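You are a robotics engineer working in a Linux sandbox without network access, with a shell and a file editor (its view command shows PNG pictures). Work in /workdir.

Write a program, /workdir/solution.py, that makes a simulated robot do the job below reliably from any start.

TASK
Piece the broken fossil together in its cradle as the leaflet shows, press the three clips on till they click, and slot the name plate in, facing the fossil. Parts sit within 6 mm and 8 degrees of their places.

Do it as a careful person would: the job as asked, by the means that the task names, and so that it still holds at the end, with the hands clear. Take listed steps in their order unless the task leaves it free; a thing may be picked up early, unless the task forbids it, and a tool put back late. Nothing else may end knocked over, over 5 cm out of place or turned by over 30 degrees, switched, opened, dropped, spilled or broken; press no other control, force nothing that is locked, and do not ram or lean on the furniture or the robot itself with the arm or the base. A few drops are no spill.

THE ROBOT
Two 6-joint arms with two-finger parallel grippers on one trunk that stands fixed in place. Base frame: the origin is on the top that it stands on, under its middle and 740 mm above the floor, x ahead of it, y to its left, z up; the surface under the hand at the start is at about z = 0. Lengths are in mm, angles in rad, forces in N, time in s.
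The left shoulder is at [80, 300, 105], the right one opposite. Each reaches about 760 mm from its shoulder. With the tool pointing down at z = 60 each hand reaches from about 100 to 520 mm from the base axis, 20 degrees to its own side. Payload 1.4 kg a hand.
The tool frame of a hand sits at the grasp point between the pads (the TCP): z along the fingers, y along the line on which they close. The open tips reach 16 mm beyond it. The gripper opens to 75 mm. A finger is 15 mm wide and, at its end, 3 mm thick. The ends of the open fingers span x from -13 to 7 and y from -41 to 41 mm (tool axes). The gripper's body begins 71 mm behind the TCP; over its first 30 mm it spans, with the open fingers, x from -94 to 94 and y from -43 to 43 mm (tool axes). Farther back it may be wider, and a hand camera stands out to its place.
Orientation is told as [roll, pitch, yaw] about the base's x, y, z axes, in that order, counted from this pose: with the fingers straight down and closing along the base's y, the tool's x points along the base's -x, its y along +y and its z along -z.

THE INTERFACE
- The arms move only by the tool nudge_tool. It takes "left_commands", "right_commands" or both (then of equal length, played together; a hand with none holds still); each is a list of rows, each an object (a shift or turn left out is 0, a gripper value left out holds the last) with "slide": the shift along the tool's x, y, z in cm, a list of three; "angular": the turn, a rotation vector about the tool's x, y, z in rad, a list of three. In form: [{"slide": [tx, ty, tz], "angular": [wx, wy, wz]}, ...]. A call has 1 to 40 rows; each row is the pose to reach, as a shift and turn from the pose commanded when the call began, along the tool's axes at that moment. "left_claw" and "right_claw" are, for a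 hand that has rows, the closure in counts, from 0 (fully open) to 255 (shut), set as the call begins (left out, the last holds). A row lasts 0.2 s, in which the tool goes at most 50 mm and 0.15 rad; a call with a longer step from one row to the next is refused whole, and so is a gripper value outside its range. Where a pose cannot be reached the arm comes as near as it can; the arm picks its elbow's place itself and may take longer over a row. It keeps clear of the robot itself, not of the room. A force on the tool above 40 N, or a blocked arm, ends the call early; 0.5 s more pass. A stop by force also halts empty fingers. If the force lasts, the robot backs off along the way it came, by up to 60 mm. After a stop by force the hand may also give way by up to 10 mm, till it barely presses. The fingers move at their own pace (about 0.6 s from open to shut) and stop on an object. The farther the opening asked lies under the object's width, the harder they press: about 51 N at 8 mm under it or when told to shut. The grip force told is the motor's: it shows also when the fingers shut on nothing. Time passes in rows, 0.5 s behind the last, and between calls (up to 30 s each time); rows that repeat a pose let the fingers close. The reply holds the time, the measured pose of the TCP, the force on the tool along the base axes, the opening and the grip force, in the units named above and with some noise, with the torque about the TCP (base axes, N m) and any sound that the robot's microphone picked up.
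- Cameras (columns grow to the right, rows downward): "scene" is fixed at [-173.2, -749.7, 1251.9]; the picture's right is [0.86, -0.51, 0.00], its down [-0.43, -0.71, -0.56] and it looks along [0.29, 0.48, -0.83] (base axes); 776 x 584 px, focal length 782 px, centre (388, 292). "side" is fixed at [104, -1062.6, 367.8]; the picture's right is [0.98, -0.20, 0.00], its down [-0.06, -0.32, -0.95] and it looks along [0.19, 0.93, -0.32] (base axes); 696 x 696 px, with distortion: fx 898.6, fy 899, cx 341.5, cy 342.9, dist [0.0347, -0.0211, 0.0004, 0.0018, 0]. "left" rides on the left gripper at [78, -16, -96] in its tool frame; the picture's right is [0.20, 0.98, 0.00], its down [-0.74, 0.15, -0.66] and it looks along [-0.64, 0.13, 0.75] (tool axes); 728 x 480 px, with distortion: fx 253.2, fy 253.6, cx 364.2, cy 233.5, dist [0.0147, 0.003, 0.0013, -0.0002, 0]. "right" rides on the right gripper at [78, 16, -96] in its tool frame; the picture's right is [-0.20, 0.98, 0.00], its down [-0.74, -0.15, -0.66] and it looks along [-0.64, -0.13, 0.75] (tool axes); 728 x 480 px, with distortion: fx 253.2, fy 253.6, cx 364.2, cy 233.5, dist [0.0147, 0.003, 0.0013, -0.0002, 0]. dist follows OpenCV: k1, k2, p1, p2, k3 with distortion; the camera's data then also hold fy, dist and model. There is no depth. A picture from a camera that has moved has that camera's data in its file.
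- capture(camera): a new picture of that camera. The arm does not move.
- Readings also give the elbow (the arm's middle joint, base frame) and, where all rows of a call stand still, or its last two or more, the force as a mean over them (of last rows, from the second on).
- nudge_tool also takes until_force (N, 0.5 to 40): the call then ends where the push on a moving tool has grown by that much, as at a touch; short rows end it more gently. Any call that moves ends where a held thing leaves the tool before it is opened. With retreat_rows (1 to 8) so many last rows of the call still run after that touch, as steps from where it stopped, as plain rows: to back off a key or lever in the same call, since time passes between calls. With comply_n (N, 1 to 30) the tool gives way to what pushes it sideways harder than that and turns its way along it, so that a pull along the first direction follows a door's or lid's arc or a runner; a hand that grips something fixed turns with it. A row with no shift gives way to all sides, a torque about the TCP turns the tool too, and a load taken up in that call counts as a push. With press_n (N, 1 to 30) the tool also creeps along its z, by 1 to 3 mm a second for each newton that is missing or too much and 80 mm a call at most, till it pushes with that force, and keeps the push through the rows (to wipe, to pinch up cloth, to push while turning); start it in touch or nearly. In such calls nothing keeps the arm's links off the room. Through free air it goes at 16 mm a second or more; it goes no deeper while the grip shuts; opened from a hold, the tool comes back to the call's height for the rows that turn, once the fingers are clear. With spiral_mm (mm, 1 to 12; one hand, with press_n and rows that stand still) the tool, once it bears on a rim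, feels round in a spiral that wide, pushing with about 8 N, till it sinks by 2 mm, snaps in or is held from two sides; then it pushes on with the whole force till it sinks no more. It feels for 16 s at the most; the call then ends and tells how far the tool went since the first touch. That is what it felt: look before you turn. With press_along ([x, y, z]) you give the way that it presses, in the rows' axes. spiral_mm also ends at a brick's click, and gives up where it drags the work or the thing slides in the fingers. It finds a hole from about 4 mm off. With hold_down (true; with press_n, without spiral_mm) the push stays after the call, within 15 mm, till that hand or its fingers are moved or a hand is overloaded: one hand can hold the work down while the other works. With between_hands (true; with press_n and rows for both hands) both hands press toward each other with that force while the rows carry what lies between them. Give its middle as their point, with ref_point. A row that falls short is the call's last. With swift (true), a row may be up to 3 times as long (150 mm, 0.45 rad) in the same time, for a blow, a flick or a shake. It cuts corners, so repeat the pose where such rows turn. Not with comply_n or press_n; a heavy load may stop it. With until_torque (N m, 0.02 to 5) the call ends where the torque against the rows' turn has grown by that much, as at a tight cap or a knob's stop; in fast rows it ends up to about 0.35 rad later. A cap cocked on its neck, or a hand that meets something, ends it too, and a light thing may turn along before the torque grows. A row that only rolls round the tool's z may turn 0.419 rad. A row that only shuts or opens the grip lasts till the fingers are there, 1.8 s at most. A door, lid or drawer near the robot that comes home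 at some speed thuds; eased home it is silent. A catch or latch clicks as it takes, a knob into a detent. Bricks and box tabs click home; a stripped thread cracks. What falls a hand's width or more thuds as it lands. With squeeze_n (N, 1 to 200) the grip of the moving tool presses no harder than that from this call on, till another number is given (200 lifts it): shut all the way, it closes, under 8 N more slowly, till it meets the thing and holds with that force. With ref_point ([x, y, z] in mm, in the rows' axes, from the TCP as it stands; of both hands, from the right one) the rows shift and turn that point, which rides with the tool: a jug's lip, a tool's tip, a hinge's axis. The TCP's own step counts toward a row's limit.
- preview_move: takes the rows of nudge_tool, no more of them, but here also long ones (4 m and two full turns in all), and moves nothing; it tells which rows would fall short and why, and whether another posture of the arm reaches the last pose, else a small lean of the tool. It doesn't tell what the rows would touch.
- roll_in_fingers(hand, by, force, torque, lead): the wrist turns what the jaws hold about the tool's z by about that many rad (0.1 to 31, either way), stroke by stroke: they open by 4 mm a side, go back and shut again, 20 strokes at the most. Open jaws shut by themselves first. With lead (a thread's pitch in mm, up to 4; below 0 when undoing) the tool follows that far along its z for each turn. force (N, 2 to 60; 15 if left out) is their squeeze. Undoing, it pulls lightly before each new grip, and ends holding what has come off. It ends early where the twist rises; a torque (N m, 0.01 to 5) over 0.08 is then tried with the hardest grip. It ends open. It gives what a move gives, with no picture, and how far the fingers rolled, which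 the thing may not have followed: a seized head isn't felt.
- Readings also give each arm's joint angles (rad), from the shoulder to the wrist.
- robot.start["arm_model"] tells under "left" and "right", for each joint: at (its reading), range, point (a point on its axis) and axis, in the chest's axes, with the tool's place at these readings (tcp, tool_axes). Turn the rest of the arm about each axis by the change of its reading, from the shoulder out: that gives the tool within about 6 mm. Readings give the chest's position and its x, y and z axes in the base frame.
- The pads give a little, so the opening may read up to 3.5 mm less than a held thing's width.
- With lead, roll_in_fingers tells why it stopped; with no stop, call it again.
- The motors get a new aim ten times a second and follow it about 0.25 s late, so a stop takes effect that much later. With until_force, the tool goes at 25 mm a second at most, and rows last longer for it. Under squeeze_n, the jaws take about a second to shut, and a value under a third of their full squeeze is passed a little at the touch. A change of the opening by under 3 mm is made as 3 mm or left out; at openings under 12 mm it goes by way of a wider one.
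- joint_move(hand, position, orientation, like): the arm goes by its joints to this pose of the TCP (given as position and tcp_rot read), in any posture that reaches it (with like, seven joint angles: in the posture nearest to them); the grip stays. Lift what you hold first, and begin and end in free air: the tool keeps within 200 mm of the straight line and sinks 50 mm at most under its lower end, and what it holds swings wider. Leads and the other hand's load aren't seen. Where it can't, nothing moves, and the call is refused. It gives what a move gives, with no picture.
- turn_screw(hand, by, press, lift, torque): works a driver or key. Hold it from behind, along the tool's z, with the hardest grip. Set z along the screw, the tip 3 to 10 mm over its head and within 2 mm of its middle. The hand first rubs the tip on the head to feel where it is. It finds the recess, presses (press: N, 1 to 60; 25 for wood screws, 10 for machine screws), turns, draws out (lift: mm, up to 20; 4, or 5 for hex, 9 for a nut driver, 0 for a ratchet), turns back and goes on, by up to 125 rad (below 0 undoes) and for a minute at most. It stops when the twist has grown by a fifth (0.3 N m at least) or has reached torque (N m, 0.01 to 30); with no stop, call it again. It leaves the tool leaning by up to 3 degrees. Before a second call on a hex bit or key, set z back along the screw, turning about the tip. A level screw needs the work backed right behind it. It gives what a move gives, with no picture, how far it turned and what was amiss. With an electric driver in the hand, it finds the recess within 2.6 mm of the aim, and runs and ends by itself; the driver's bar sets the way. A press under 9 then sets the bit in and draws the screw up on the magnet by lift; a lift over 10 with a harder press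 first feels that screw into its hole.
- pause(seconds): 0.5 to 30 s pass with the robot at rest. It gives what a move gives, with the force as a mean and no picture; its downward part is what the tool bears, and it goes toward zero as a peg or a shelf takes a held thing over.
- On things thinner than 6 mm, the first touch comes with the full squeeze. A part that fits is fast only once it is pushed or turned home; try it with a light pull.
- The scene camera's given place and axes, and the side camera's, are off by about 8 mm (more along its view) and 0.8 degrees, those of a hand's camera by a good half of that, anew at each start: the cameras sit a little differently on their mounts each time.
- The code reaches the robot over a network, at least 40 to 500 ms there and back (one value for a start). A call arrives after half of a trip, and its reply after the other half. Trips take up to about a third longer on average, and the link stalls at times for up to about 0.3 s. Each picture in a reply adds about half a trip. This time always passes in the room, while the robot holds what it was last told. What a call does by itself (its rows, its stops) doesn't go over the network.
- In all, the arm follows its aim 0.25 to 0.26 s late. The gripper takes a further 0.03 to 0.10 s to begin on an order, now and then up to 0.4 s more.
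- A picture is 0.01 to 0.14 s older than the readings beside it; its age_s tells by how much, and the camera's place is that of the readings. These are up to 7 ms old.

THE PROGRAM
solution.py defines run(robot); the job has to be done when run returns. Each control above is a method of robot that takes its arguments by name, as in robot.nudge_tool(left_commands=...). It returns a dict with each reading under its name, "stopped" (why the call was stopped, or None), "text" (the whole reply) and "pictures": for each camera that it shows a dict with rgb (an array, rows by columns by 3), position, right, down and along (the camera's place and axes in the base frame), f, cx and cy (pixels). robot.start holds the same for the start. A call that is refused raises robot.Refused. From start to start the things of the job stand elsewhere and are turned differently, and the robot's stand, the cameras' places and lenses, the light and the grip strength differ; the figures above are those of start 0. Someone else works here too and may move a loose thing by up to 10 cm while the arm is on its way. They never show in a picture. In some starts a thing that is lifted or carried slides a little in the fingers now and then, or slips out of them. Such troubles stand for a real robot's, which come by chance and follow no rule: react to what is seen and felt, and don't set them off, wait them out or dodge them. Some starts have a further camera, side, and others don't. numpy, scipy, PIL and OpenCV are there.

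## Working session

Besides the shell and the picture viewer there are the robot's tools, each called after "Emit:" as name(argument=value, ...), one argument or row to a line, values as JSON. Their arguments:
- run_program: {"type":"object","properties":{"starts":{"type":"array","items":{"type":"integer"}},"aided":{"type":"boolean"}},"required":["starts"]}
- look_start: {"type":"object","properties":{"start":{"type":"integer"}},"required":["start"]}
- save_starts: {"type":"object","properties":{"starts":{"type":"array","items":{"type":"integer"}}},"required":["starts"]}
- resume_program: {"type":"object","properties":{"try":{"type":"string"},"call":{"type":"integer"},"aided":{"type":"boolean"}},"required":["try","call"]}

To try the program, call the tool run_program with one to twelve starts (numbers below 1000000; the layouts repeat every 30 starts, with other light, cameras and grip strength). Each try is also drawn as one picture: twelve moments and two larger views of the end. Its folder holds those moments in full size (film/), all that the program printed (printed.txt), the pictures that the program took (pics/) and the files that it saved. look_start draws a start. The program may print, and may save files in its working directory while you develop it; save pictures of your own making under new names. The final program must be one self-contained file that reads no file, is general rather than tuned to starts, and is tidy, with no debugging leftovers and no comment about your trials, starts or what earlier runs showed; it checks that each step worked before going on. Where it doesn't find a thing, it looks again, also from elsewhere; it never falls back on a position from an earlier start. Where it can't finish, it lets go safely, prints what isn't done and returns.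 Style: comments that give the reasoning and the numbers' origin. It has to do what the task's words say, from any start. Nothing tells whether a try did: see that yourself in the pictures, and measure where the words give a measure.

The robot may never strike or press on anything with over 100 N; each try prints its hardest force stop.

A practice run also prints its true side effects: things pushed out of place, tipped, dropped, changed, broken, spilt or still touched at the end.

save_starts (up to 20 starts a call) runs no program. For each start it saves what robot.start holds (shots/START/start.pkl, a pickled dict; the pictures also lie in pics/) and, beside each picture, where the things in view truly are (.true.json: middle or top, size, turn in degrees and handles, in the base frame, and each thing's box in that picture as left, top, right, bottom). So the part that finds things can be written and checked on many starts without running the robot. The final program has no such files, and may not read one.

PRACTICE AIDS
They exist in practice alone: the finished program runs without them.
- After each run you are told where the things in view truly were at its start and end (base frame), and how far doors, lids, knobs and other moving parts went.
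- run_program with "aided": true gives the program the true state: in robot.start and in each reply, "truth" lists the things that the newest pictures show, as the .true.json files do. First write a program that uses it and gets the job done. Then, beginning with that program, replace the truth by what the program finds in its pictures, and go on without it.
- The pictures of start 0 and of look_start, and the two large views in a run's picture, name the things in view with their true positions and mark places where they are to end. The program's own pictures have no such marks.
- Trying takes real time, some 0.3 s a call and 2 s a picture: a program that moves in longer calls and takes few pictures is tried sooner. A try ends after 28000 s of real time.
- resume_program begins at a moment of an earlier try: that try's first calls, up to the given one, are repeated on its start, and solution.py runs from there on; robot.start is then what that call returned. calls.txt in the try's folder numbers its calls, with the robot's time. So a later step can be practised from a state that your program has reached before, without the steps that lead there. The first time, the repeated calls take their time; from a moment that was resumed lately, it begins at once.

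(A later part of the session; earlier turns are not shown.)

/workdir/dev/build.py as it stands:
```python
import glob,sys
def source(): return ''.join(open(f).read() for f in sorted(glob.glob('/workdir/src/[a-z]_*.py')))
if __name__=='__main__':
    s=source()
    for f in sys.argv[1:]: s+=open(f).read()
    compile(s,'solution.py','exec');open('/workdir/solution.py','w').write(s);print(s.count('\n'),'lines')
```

```bash
cd /workdir && cat src/b_shapes.py src/c_vision.py; sed -n '/def find_large/,/def blobs/p' src/e_scene.py
```

```text
# --------------------------------------------------------------------------------------- shapes

# Colours as the hand cameras see them in plain light; only their ratios are used.
TABLE, LINEN, RIM, WOOD = (140, 138, 128), (190, 168, 125), (175, 125, 80), (165, 110, 65)
FELT, BRASS, STEEL = (125, 45, 48), (200, 150, 45), (48, 44, 42)
STONE, GREY, WHITE, SHADOW = (40, 37, 34), (78, 76, 80), (195, 190, 182), (38, 27, 20)


def solid(bottom, top, colour, shade=0.55, smooth=False, faces=None):
    """A convex solid between two polygons. Faces 0 and 1 are these, and the sides follow. Upright
    faces are darker by `shade`; the sides of a smooth solid show as edges only in its outline."""
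    n = len(bottom)
    corners = np.array(list(bottom) + list(top), float)
    rings = [list(range(n)), list(range(n, 2 * n))] + [[i, (i + 1) % n, n + (i + 1) % n, n + i] for i in range(n)]
    middles = np.array([corners[r].mean(0) for r in rings])
    normals = unit(np.array([np.cross(corners[r] - m, np.roll(corners[r], -1, 0) - m).sum(0)
                             for r, m in zip(rings, middles)]))
    normals *= np.sign((normals * (middles - corners.mean(0))).sum(1))[:, None]
    colours = np.outer(shade + (1 - shade) * np.clip(normals[:, 2], 0, 1), colour)
    for face, own in (faces or {}).items():
        colours[face] = own
    edges = []  # two corners, two faces, smooth or not
    for i in range(n):
        j = (i + 1) % n
        edges += [(i, j, 0, 2 + i, 0), (n + i, n + j, 1, 2 + i, 0), (i, n + i, 2 + i, 2 + (i - 1) % n, smooth)]
    return corners, normals, (normals * middles).sum(1), colours, np.array(edges, int)


def slab(outline, z0, z1, colour, **looks):
    return solid([(x, y, z0) for x, y in outline], [(x, y, z1) for x, y in outline], colour, **looks)


def box(x0, x1, y0, y1, z0, z1, colour, **looks):
    return slab([(x0, y0), (x1, y0), (x1, y1), (x0, y1)], z0, z1, colour, **looks)


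def rod(x, y, radius, z0, z1, colour, sides=12, **looks):
    a = np.arange(sides) * 2 * np.pi / sides
    return slab(np.c_[x + radius * np.cos(a), y + radius * np.sin(a)], z0, z1, colour, smooth=True, **looks)


def frame(x, y, inner, outer, z0, z1, colour, inside=None):
    """Four walls round (x, y), from the inner half sizes to the outer ones. A narrow slot has a dark inside."""
    solids = [box(x - inner[0], x + inner[0], y - inner[1], y + inner[1], z0, z0 + 0.1, inside)] if inside else []
    for s in (1, -1):
        solids.append(box(x - inner[0], x + inner[0], y + s * inner[1], y + s * outer[1], z0, z1, colour,
                          faces=inside and {2: inside}))
        solids.append(box(x + s * inner[0], x + s * outer[0], y - outer[1], y + outer[1], z0, z1, colour,
                          faces=inside and {5: inside}))
    return solids


class Shape:
    """A union of convex solids, with points every `step` mm along its edges."""

    def __init__(self, solids, step):
        self.hulls = [s[0] for s in solids]
        self.corners, self.normals, self.levels, self.colours = (np.concatenate([s[k] for s in solids])
                                                                 for k in range(4))
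        counts = [len(s[1]) for s in solids]
        self.first = np.cumsum([0] + counts[:-1])
        self.owner = np.repeat(np.arange(len(solids)), counts)
        firsts = np.cumsum([0] + [len(h) for h in self.hulls])
        edges = np.concatenate([s[4] + [c, c, f, f, 0] for s, c, f in zip(solids, firsts, self.first)])
        start = self.corners[edges[:, 0]]
        along = self.corners[edges[:, 1]] - start
        parts = np.maximum(1, (np.linalg.norm(along, axis=1) / step).astype(int))
        e = np.repeat(np.arange(len(edges)), parts)
        self.points = start[e] + along[e] * np.concatenate([(np.arange(n) + 0.5) / n for n in parts])[:, None]
        self.steps = (along / parts[:, None])[e]
        self.faces, self.smooth = edges[e, 2:4], edges[e, 4] > 0
        self.skin = np.vstack([self.corners, self.points[::max(1, round(3 / step))]])
        self.low, self.high = self.corners.min(0), self.corners.max(0)
        self.centre, self.radius = (self.low + self.high) / 2, np.linalg.norm(self.high - self.low) / 2

    def cast(self, eye, rays):
        """Where rays from the eye first meet the shape (in ray lengths, inf if not), and on which face."""
        depth, face = np.full(len(rays), np.inf), np.zeros(len(rays), int)
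        with np.errstate(divide="ignore", invalid="ignore"):
            a, b = (self.low - eye) / rays, (self.high - eye) / rays
            near = np.minimum(a, b).max(1) <= np.maximum(a, b).min(1)
            if near.any():
                slope = (rays[near] @ self.normals.T).astype(np.float32)
                t = (self.levels - self.normals @ eye).astype(np.float32) / slope
                enter = np.where(slope < 0, t, np.float32(0))
                first = np.maximum.reduceat(enter, self.first, 1)
                last = np.minimum.reduceat(np.where(slope >= 0, t, np.float32(1e6)), self.first, 1)
                first = np.where((first < last) & (first > 0), first, np.inf)
                depth[near] = first.min(1)
                face[near] = np.where(self.owner == first.argmin(1)[:, None], enter, -1).argmax(1)
        return depth, face

    def distance(self, points, limit):
        """How near the points come to the shape (below 0 if inside), told up to `limit`."""
        points = points[((points > self.low - limit) & (points < self.high + limit)).all(1)]
        if not len(points):
            return limit
        return min(limit, np.maximum.reduceat(points @ self.normals.T - self.levels, self.first, 1).min())


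def clearance(a, Ta, b, Tb, limit):
    """The gap between two placed shapes, told up to `limit`."""
    D = inv(Tb) @ Ta
    if np.linalg.norm(apply(D, a.centre) - b.centre) > a.radius + b.radius + limit:
        return limit
    return min(b.distance(apply(D, a.skin), limit), a.distance(apply(inv(D), b.skin), limit))


# All sizes below were measured on the things themselves with the hand cameras.
# The cradle's frame: origin on the table under its middle, x toward the wide end, y toward the slot.
DECK, TROUGH_Y, TROUGH_END, TROUGH_DEPTH = 26.0, -8.0, 140.5, 5.0
STUDS_X, STUD_Y, STUD_HEIGHT = (93.0, 0.0, -93.0), 38.0, 6.0
SLOT_Y, SLOT_DEPTH = 55.0, 9.0
BOARD_HALF, BOARD_FLOOR = (109.8, 129.8), 9.0
STAND_AT = (50.0, 95.0, BOARD_FLOOR)  # the plate's stand on its board
TAPER = 13 / 280


def half_width(x):
    """The fossil's half width at x along the trough."""
    return 17.76 + TAPER * x


# The pieces, from the narrow end: where each one's middle belongs, its length along the centre line,
# and the slopes dx/dy of the ten cuts.
PIECE_X = (-123.7, -93.5, -62.6, -32.0, -1.3, 30.6, 62.3, 93.5, 123.8)
PIECE_LENGTH = (32.1, 27.4, 33.6, 26.6, 34.0, 28.9, 33.7, 27.9, 31.9)
CUTS = (0.0, 0.411, -0.300, 0.120, 0.420, -0.200, 0.246, -0.319, 0.095, 0.0)
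# Across the top, in half widths: the black bevel begins, the white border begins, the centre lines.
BEVEL, BORDER, CENTRE_LINES = 0.851, 0.758, (0.134, 0.048)
# Where the white arcs cross the centre line.
SEPTA = (-139.7, -131, -121.7, -112.5, -102.7, -93, -82.7, -71.7, -60.7, -50, -38.7, -26, -13, -0.7, 13.5, 27.7,
         42, 56.7, 72, 88.7, 105.2, 122, 139.7)


def piece_shape(k):
    """Origin under the middle, x toward the wide end. The sides are upright for the first 14 mm."""
    half = [(1, 0), (1, 14)] + [(f, 20.85 - 2.02 * f * f) for f in (BEVEL, BORDER, *CENTRE_LINES)]
    ends = []
    for x, slope in ((-PIECE_LENGTH[k] / 2, CUTS[k]), (PIECE_LENGTH[k] / 2, CUTS[k + 1])):
        section = [(f * half_width(PIECE_X[k] + x) / (1 - f * TAPER * slope), z)
                   for f, z in half + [(-f, z) for f, z in half[::-1]]]
        ends.append([(x + y * slope, y, z) for y, z in section])
    return Shape([solid(*ends, STONE, shade=1, faces=dict(zip(range(4, 11), itertools.cycle((WHITE, GREY)))))], 1.5)


def cradle_shape():
    def level(x, y, z):
        return [(-x, -y, z), (x, -y, z), (x, y, z), (-x, y, z)]

    end, y, top = TROUGH_END, TROUGH_Y, DECK + 4.9
    narrow, wide, rim = 12.34, 24.92, 4.6  # the trough's inner half widths, and its rim's width
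    felt = [(0.6 - end, y - narrow + 1), (end - 0.6, y - wide + 1), (end - 0.6, y + wide - 1),
            (0.6 - end, y + narrow - 1)]
    solids = [box(-157, 157, -65.2, 65.2, 0, DECK - 0.8, WOOD, shade=0.8),
              solid(level(157, 65.2, DECK - 0.8), level(156.2, 64.4, DECK), WOOD, shade=0.8),
              slab(felt, DECK, DECK + 0.3, FELT),
              box(-end - 7.5, -end, y - narrow - rim, y + narrow + rim, DECK, top, WOOD),
              box(end, end + 7.5, y - wide - rim, y + wide + rim, DECK, top, WOOD)]
    for s in (1, -1):
        solids.append(slab([(-end, y + s * narrow), (end, y + s * wide), (end, y + s * (wide + rim)),
                            (-end, y + s * (narrow + rim))], DECK, top, WOOD))
        solids += [rod(x, y + s * STUD_Y, 2.4, DECK, DECK + STUD_HEIGHT, (130, 80, 20), sides=8, shade=0.9,
                       faces={1: (220, 180, 80)}) for x in STUDS_X]
    return Shape(solids + frame(0, SLOT_Y, (35.7, 3), (40.5, 7.1), DECK, DECK + SLOT_DEPTH, WOOD, SHADOW), 3.5)


@functools.lru_cache(None)
def hand_shape(opening, side):
    """Fingers, their base plates, the rails, the motor, the camera and the wrist, in the tool's frame."""
    def section(s, z, x0, x1, y0, y1):
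        return [(x, s * (opening / 2 + y), z) for x, y in ((x1, y0), (x1, y1), (x0, y1), (x0, y0))]

    solids = []
    for s in (1, -1):
        cuts = [section(s, 16, -6, 6.5, 0, 3), section(s, -12, -30, 6.5, 0.6, 7.6), section(s, -52, -62, 6.5, 3, 25)]
        solids += [solid(a, b, STEEL) for a, b in zip(cuts, cuts[1:])]
        solids.append(solid(section(s, -52, -92, 6.5, 3, 27), section(s, -68, -92, 6.5, 3, 27), STEEL))
    y = -16 * side
    return Shape(solids + [box(-94, 6, -43, 43, -101, -68, STEEL), box(-80, -8, -36, 36, -200, -101, STEEL),
                           box(-8, 80, y - 10, y + 10, -130, -116, STEEL),
                           solid([(94, y - 21, -83), (94, y + 21, -83), (63, y + 21, -111), (63, y - 21, -111)],
                                 [(109, y - 21, -101), (109, y + 21, -101), (78, y + 21, -129), (78, y - 21, -129)],
                                 STEEL)], 7)


def finger_shape(opening):
    """The fingers as their own camera sees them."""
    solids = []
    for s in (1, -1):
        cuts = [[(x, s * (opening / 2 + y), z) for x, y in ((x1, y0), (x1, y1), (x0, y1), (x0, y0))]
                for z, x0, x1, y0, y1 in ((14.8, -5.4, 6.4, -0.1, 2.7), (-12.3, -29.7, 6.4, 0.7, 7.6),
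                                          (-46.3, -55, 5.7, 2.9, 22.6))]
        solids += [solid(a, b, STEEL, shade=1) for a, b in zip(cuts, cuts[1:])]
    return Shape(solids, 1.5)


CRADLE = cradle_shape()
PIECES = [piece_shape(k) for k in range(9)]
BOARD = Shape([box(-BOARD_HALF[0], BOARD_HALF[0], -BOARD_HALF[1], BOARD_HALF[1], 0, BOARD_FLOOR, RIM, faces={1: LINEN})]
              + frame(0, 0, np.subtract(BOARD_HALF, 5), BOARD_HALF, BOARD_FLOOR, 11.9, RIM), 5)
STAND = Shape(frame(0, 0, (35.9, 2.7), (40.4, 7), 0, 8.7, (120, 80, 50), SHADOW), 2)
# The clip's origin lies between the ends of its legs, with y along the bar.
CLIP = Shape([box(-5.05, 5.05, -43, 43, 23.8, 31.8, BRASS, shade=0.7)]
             + [rod(0, y, 5.2, 0, 23.8, BRASS, shade=0.7) for y in (STUD_Y, -STUD_Y)], 1.5)
# The plate's origin lies under its middle, with x along it; the print faces -y.
PLATE = Shape([box(-34.7, 34.7, -1.9, 1.9, 0, 45.8, (55, 52, 50), faces={2: (200, 195, 180)})], 1.5)


# --------------------------------------------------------------------------------------- vision

GAMMA = 1.3  # blur moves an edge toward its dark side, unless the brightness is raised to about this power


def camera_pose(picture):
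    u, _, v = np.linalg.svd(np.c_[picture["right"], picture["down"], picture["along"]])
    return pose(u @ v, picture["position"])


class View:
    """A hand camera's picture, with both arms' readings at that moment."""

    def __init__(self, arm, picture, readings):
        self.arm, self.rgb, self.readings = arm, np.asarray(picture["rgb"]), readings
        self.image = cv2.GaussianBlur(self.rgb.astype(np.float32), (0, 0), 0.6)
        self.focal = np.array([picture["f"], picture.get("fy", picture["f"])], float)
        self.middle = np.array([picture["cx"], picture["cy"]], float)
        self.distortion = np.array(picture.get("dist", np.zeros(5)), float)
        # The picture's lowest third shows little but the gripper's body.
        self.size = np.array([self.rgb.shape[1], 0.66 * self.rgb.shape[0]])
        self.usable = np.ones(self.rgb.shape[:2], bool)  # the pixels at which an outline counts

    def pixels(self, points):
        """Projects points given in the camera's frame. Those behind it land outside the picture."""
        p = np.clip(points[..., :2] / np.maximum(points[..., 2:], 1e-3), -2, 2)
        x, y = p[..., 0], p[..., 1]
        k1, k2, p1, p2, k3 = self.distortion
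        r = x * x + y * y
        g = 1 + r * (k1 + r * (k2 + r * k3))
        bent = np.stack([x * g + 2 * p1 * x * y + p2 * (r + 2 * x * x),
                         y * g + 2 * p2 * x * y + p1 * (r + 2 * y * y)], -1)
        return bent * self.focal + self.middle

    def inside(self, uv, margin=3):
        return ((uv > margin) & (uv < self.size - 1 - margin)).all(-1)

    def paint(self, shapes, grow):
        """The pixels that the placed shapes cover, widened by `grow` pixels."""
        mask = np.zeros(self.rgb.shape[:2], np.uint8)
        for shape, T in shapes:
            for hull in shape.hulls:
                corners = apply(T, hull)
                if corners[:, 2].min() > 15:
                    cv2.fillConvexPoly(mask, cv2.convexHull(self.pixels(corners).round().astype(np.int32)), 1)
        return cv2.dilate(mask, np.ones((2 * grow + 1, 2 * grow + 1), np.uint8)) > 0

    def lightness(self):
        """How light each pixel is beside the ground about it, once thin white lines are rubbed out."""
        light = self.image.max(2)
        small = cv2.resize(light, None, fx=0.125, fy=0.125, interpolation=cv2.INTER_AREA)
        ground = cv2.blur(cv2.morphologyEx(small, cv2.MORPH_CLOSE, np.ones((15, 15))), (5, 5))
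        return cv2.erode(light, np.ones((5, 5))) / (1 + cv2.resize(ground, light.shape[::-1]))

    def flatten(self, picture, T, xs, ys):
        """Resamples a picture on a grid in the plane z = 0 of the pose T (camera's frame); 0 where unseen."""
        x, y = np.meshgrid(xs, ys)
        uv = self.pixels(apply(T, np.dstack([x, y, 0 * x]))).astype(np.float32)
        uv[~self.inside(uv, 0)] = -9
        return cv2.remap(picture, uv[..., 0], uv[..., 1], cv2.INTER_LINEAR)


class Outline:
    """Those edge points of a placed shape that should show in a view, with the change of colour
    to be expected across each. `others` may hide them or lie behind them."""

    def __init__(self, view, shape, T, others):
        self.view = view
        eye = inv(T)[:3, 3]
        front = (shape.normals @ eye > shape.levels)[shape.faces]
        rim = front[:, 0] != front[:, 1]
        points = apply(T, shape.points)
        uv = view.pixels(points)
        i = np.flatnonzero(np.where(shape.smooth, rim, front.any(1)) & (points[:, 2] > 25) & (points[:, 2] < 480)
                           & view.inside(uv))
        i = i[view.usable[tuple(uv[i].astype(int).T[::-1])]]
        points, uv, steps = points[i], uv[i], shape.steps[i] @ T[:3, :3].T
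        along = view.pixels(points + 0.05 * steps) - uv
        aside = unit(np.cross(points, steps)) * points[:, 2:] * (0.6 / view.focal[0])
        normal = unit(along)[:, ::-1] * [-1, 1]
        normal *= np.sign(((view.pixels(points + aside) - uv) * normal).sum(1))[:, None]
        # Rays 0.6 pixels to either side of each point tell what the edge parts. Two more, three times as
        # far out, stand for the lens's blur, which leaves little of a thin line.
        rays = np.vstack([points + k * aside for k in (1, -1, 3.3, -3.3)])
        depth, face = shape.cast(eye, rays @ T[:3, :3])
        colour = np.where(np.isfinite(depth)[:, None], shape.colours[face], TABLE)
        faces = np.tile(shape.faces[i], (4, 1))
        own = np.isfinite(depth) & ((face[:, None] == faces).any(1)
                                    | np.tile(rim[i], 4) & (shape.owner[face] == shape.owner[faces[:, 0]]))
        for other, To in others:
            nearer, face = other.cast(inv(To)[:3, 3], rays @ To[:3, :3])
            hit = nearer < depth
            depth[hit], colour[hit], own[hit] = nearer[hit], other.colours[face[hit]], False
        own, depth = own.reshape(4, -1)[:2], depth.reshape(4, -1)[:2]
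        a, b = colour.reshape(2, 2, -1, 3).mean(0) ** GAMMA
        contrast = (a - b) / (a + b)
        strong = np.linalg.norm(contrast, axis=1)
        keep = own.any(0) & (own | (depth > 0.985)).all(0) & (strong > 0.15)
        # A toppled piece turns a light face up and darkens the ground about it, so its rim may show only faintly.
        if shape in PIECES and (view.arm.camera()[0] @ T)[2, 2] < 0.8:
            contrast[~own.all(0)] *= 0.3
        self.points, self.uv, self.normal, self.contrast = points[keep], uv[keep], normal[keep], contrast[keep]
        # A point counts by the pixels that it stands for, and less where its edge is faint.
        self.weight = (np.minimum(20 * np.linalg.norm(along, axis=1), 5) * np.clip(strong / 0.5, 0.5, 1))[keep]
        self.length = self.weight.sum()
        # Edges that run across most others count more: they alone hold a long thing along its length.
        common = (self.normal.T * self.weight) @ self.normal / (self.length + 1) + 0.1 * np.eye(2)
        self.weight = self.weight * (self.normal @ np.linalg.inv(common) * self.normal).sum(1)
        # How far each point moves along its normal as the pose changes.
        slope = np.stack([((view.pixels(self.points + 0.01 * T[:3, k]) - self.uv) * self.normal).sum(1) * 100
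                          for k in range(3)], 1)
        self.slope = np.hstack([np.cross(shape.points[i][keep], slope), slope])
        # Light and blur also move edges by some 0.4 pixels: outward, unevenly so, and toward their dark side.
        outward = self.outward = own[1, keep] * 1.0 - own[0, keep]
        place = (self.uv - view.pixels(apply(T, shape.centre))) * T[2, 3] / (view.focal[0] * shape.radius)
        self.bias = 0.4 * np.c_[outward, outward[:, None] * place, np.sign(self.contrast.sum(1))]

    def edges(self, reach, most):
        """The `most` best matching edges within `reach` pixels of each point: offsets, and strengths of 0 to 1."""
        s = np.arange(-reach - 1.5, reach + 1.51, 0.5)
        profile = 0
        for aside in (-1.2, 0, 1.2):
            at = (self.uv + aside * self.normal[:, ::-1] * [-1, 1])[:, None] + s[:, None] * self.normal[:, None]
            at = at.astype(np.float32)
            profile = profile + cv2.remap(self.view.image, at[..., 0], at[..., 1], cv2.INTER_LINEAR,
                                          borderMode=cv2.BORDER_REPLICATE) / 3
        profile = (profile + 10) ** GAMMA
        level = profile.mean(1, keepdims=True) if reach < 3 else cv2.blur(profile, (11, 1))[:, 2:-1]
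        step = (profile[:, 3:] - profile[:, :-3]) / level
        # Hue counts three times as much as brightness, which shadows change too.
        mix = self.contrast + 8 * (self.contrast - self.contrast.mean(1, keepdims=True))
        match = np.einsum("nsc,nc->ns", step, mix) / (mix * self.contrast).sum(1)[:, None]
        a, b, c = match[:, :-2], match[:, 1:-1], match[:, 2:]
        peak = np.where((b >= a) & (b > c), b, 0)
        best = np.argsort(-peak, 1)[:, :most]
        a, b, c, peak = (np.take_along_axis(v, best, 1) for v in (a, b, c, peak))
        offset = s[best + 1] + 0.75 + np.clip(0.25 * (a - c) / np.minimum(a - 2 * b + c, -1e-9), -0.5, 0.5)
        return offset, np.clip((peak - 0.08) / 0.35, 0, 1)


class Fit:
    """Fits a shape to a view's edges, from the expected pose T (camera's frame) with covariance S.

    Many starts drawn from S slide to their nearest edges at once, in ever tighter passes, so that a
    wrong edge nearby does not trap the fit. Gives the pose T, the information H about it, the length of
    outline in view (pixels) and the quality: the share of that length which lies on a matching edge."""

    def __init__(self, view, shape, T, S, others):
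        self.T, self.H, self.length, self.quality = T, np.zeros((6, 6)), 0.0, 0.0
        scatter = np.linalg.cholesky(S)
        draws = np.random.default_rng(0).standard_normal((96, 6))
        draws[0] = 0
        for final in (False, False, False, True):
            outline = Outline(view, shape, self.T, others)
            self.length = outline.length
            if outline.length < 50:
                return
            doubt = 3 * np.percentile(np.linalg.norm(outline.slope @ scatter, axis=1), 80)
            final = final or doubt < 2.5
            reach = 2.5 if final else min(max(doubt, 4), 32)
            offset, strength = outline.edges(reach, 2 if final else 3 if reach < 12 else 5)
            some = slice(None, None, 1 if final else 1 + len(offset) // 200)
            J = np.hstack([outline.slope, outline.bias]) if final else outline.slope[some]
            offset, strength, weight, n = offset[some], strength[some], outline.weight[some], J.shape[1]
            # Neighbouring pixels share their errors: 8 count as one reading, and there are 80 at the most.
            weight = weight * min(outline.length / 8, 80) / weight.sum()
            products = (J[:, :, None] * J[:, None, :]).reshape(-1, n * n)
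            prior, so_far = block_diag(np.linalg.inv(S), np.eye(n - 6)), np.pad(change(T, self.T), (0, n - 6))
            x = np.zeros((1, n)) if final else draws[:24 if reach < 12 else 96] @ scatter.T
            for width in np.geomspace(reach / 2.5, max(0.8, reach / 10), 7):
                near = strength * np.exp(-0.5 * ((offset - (x @ J.T)[..., None]) / width) ** 2)
                held = near.max(2) * weight
                goal = offset[np.arange(len(J)), near.argmax(2)]
                H = (held @ products).reshape(-1, n, n) / (0.6 * width) ** 2
                pull = (held * goal) @ J / (0.6 * width) ** 2 - prior @ so_far
                x = np.linalg.solve(H + prior, pull[..., None])[..., 0]
            best = np.argmax(3 * held.sum(1) - 0.5 * ((x + so_far) @ prior * (x + so_far)).sum(1))
            self.T, H = self.T @ delta(x[best]), H[best]
            if final:
                self.H = H[:6, :6] - H[:6, 6:] @ np.linalg.solve((H + prior)[6:, 6:], H[6:, :6])
                self.quality = held.sum() / weight.sum()
                return
            scatter = scatter * min(0.25, 8 / doubt)
    def find_large(self, views, thing, z, features, template, yaws):
        """Slides a top view of the cradle or a board over the pictures, and fits the best matches. Gives the
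        view in which it was found, if any."""
        step, matches, tries = 6, [], []
        xs, ys = np.arange(-130, 760, step), np.arange(-800, 800, step)
        x, y = np.meshgrid(*[np.arange(-32, 33) * step] * 2)
        templates = [template(x * math.cos(a) + y * math.sin(a), y * math.cos(a) - x * math.sin(a)).astype(np.float32)
                     for a in yaws]
        others = [t for t in self.found() if t.parent is None and t not in self.parts]
        for view in self.replay(views):
            eye = view.arm.camera()[0][:3, 3]
            near = ys[abs(ys - eye[1]) < 480]
            seen = self.from_above(view, features(self.hues(view)) * self.bare(view, others)[..., None], z, xs, near)
            # They lie ahead of the arms' feet. Behind these a wooden floor may show.
            seen[(xs < 70) | (xs > TABLE_X[1]) | (np.hypot(xs - eye[0], near[:, None] - eye[1]) > 380)] = 0
            if (seen[..., 0] > 0.5).sum() > 50:
                scores = np.array([cv2.matchTemplate(seen, t, cv2.TM_CCORR) for t in templates])
                k, row, column = np.unravel_index(scores.argmax(), scores.shape)
                matches.append((scores.max(), view, pose(rz(yaws[k]), (xs[column + 32], near[row + 32], 0))))
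        guesses = {view: T for _, view, T in sorted(matches, key=lambda m: -m[0])[:3]
                   if all(np.linalg.norm(T[:3, 3] - other.T[:3, 3]) > 130 for other in others)}
        S = spread((0.001, 0.001, 0.06), (12, 12, 0.2))
        for view in self.replay(guesses):
            # The cradle's colours lie nearly the same when it is turned end for end about its trough.
            for T in [guesses[view]] + [guesses[view] @ pose(rz(np.pi), (0, 2 * TROUGH_Y, 0))] * (thing is self.cradle):
                thing.put(T, S)
                tries.append((self.fit(view, thing), view, T))
        thing.put(None)
        tries = [t for t in tries if t[0].quality > SEEN and t[0].length > 600]
        if not tries:
            return None
        fit, view, T = max(tries, key=lambda t: t[0].quality * t[0].length ** 0.15)
        thing.put(T, S)
        for _ in self.replay([view]):
            self.accept(view, thing, fit)
        return view

    def find_cradle(self, views):
        def features(hues):
            felt = ramp(hues[..., 0], 0.5, 0.7) * ramp(hues[..., 1], 0.3, 0.15)
            return 2 * np.dstack([ramp(hues.sum(2), 0.45, 0.65) * (1 - felt), felt]) - [1, 0.3]

        def template(x, y):
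            body = (abs(x) < 157) & (abs(y) < 65)
            trough = (abs(x) < TROUGH_END) & (abs(y - TROUGH_Y) < half_width(x))
            felt = trough & (x < min([TROUGH_END] + [p.T[0, 3] - 16 for p in self.pieces if p.done]))
            return np.dstack([1.5 * (body & ~trough) - 0.5 * ((abs(x) < 177) & (abs(y) < 85)), 3.0 * felt - 0.5 * body])

        return self.find_large(views, self.cradle, DECK, features, template, np.radians(np.arange(0, 360, 7.5)))

    def find_board(self, views, board):
        def features(hues):
            return np.dstack([2 * ramp(hues.sum(2), 0.06, 0.14) * ramp(hues[..., 0], 0.6, 0.5) - 1] * 2)

        def template(x, y):
            beyond = np.maximum(abs(x) - BOARD_HALF[0], abs(y) - BOARD_HALF[1])
            return np.dstack([1.5 * (beyond < 0) - 0.5 * (beyond < 25)] * 2)

        return self.find_large(views, board, BOARD_FLOOR, features, template, np.radians(np.arange(0, 180, 6)))

    def find_ground(self, views):
        """Finds the cradle and the boards. Seeing them again in the other views tells the arms' errors."""
        found_in = {t: self.find_cradle(views) if t is self.cradle else self.find_board(views, t)
                    for t in [self.cradle, *self.boards] if t.T is None}
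        self.calibrate((view, t) for t, first in found_in.items() for view in views if first not in (None, view))

    def find_plate(self, views):
        """The stand sits in a corner of one board, with the print toward the board's middle."""
        tries, S = [], spread((0.04, 0.005, 0.02), (1, 1, 0.5))
        for view in self.replay(views):
            for board, half_turn in itertools.product([b for b in self.boards if b.T is not None], (0, np.pi)):
                place = pose(rz(half_turn)) @ shift(*STAND_AT)
                self.plate.put(place, S, board)
                eye = apply(inv(self.plate.where()), view.arm.camera()[0][:3, 3])
                if eye[1] < -25 and np.linalg.norm(eye) < 380:
                    tries.append((self.fit(view, self.plate), board, place))
        self.plate.put(None)
        tries = [t for t in tries if t[0].quality > SEEN + 0.05 and t[0].length > 130]
        if tries:
            _, board, place = max(tries, key=lambda t: t[0].quality * t[0].length ** 0.3)
            self.stand.put(place, spread(0.002, 0.2), board)
            self.plate.put(place, S, board)
            self.calibrate((view, self.plate) for view in views)

    def colour_map(self, view, kind, known):
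        """From 1 where a pixel has the colour of that kind of part to -1 where it has not; 0 where it is hidden."""
        hues = self.hues(view)
        if kind == "clip":  # yellower than wood; glare may be anything
            match = np.maximum(ramp(hues[..., 1] - hues[..., 0], 0.14, 0.28), 0.5 * ramp(view.image[..., 1], 215, 235))
            match = cv2.morphologyEx(match, cv2.MORPH_CLOSE, np.ones((5, 5)))
        else:  # dark, and not red like the felt
            match = ramp(view.lightness(), 0.68, 0.52) * ramp(hues[..., 0], 0.35, 0.2)
        return (2 * match - 1) * self.bare(view, known)

    def blobs(self, view, colours):
```

```bash
cd /workdir && python dev/build.py && rm -rf src_036 && cp -r src src_036 && python -c "
import importlib.util as u
s=u.spec_from_file_location('s','solution.py');m=u.module_from_spec(s);s.loader.exec_module(m);print(m.run)" && grep -nE "open\(|pickle|truth|trace|debug|TODO|start[0-9]" solution.py; awk 'length>120' solution.py | wc -l; md5sum solution.py
```

```text
2352 lines
<function run at 0x7f1dc2fea020>
586:    """An arm's readings, and the errors that part them from the truth: six each for the joints' zeros,
1743:    def open(self, arm, opening):
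1976:            self.motion.open(arm, grip.width + PLAYS[1])
1994:                return self.motion.open(arm, max(part.grip.width + PLAYS[1], 16))
2074:            motion.open(giver, opening)
0
89e7137932b94252b3c5024f3c440c97  solution.py
```

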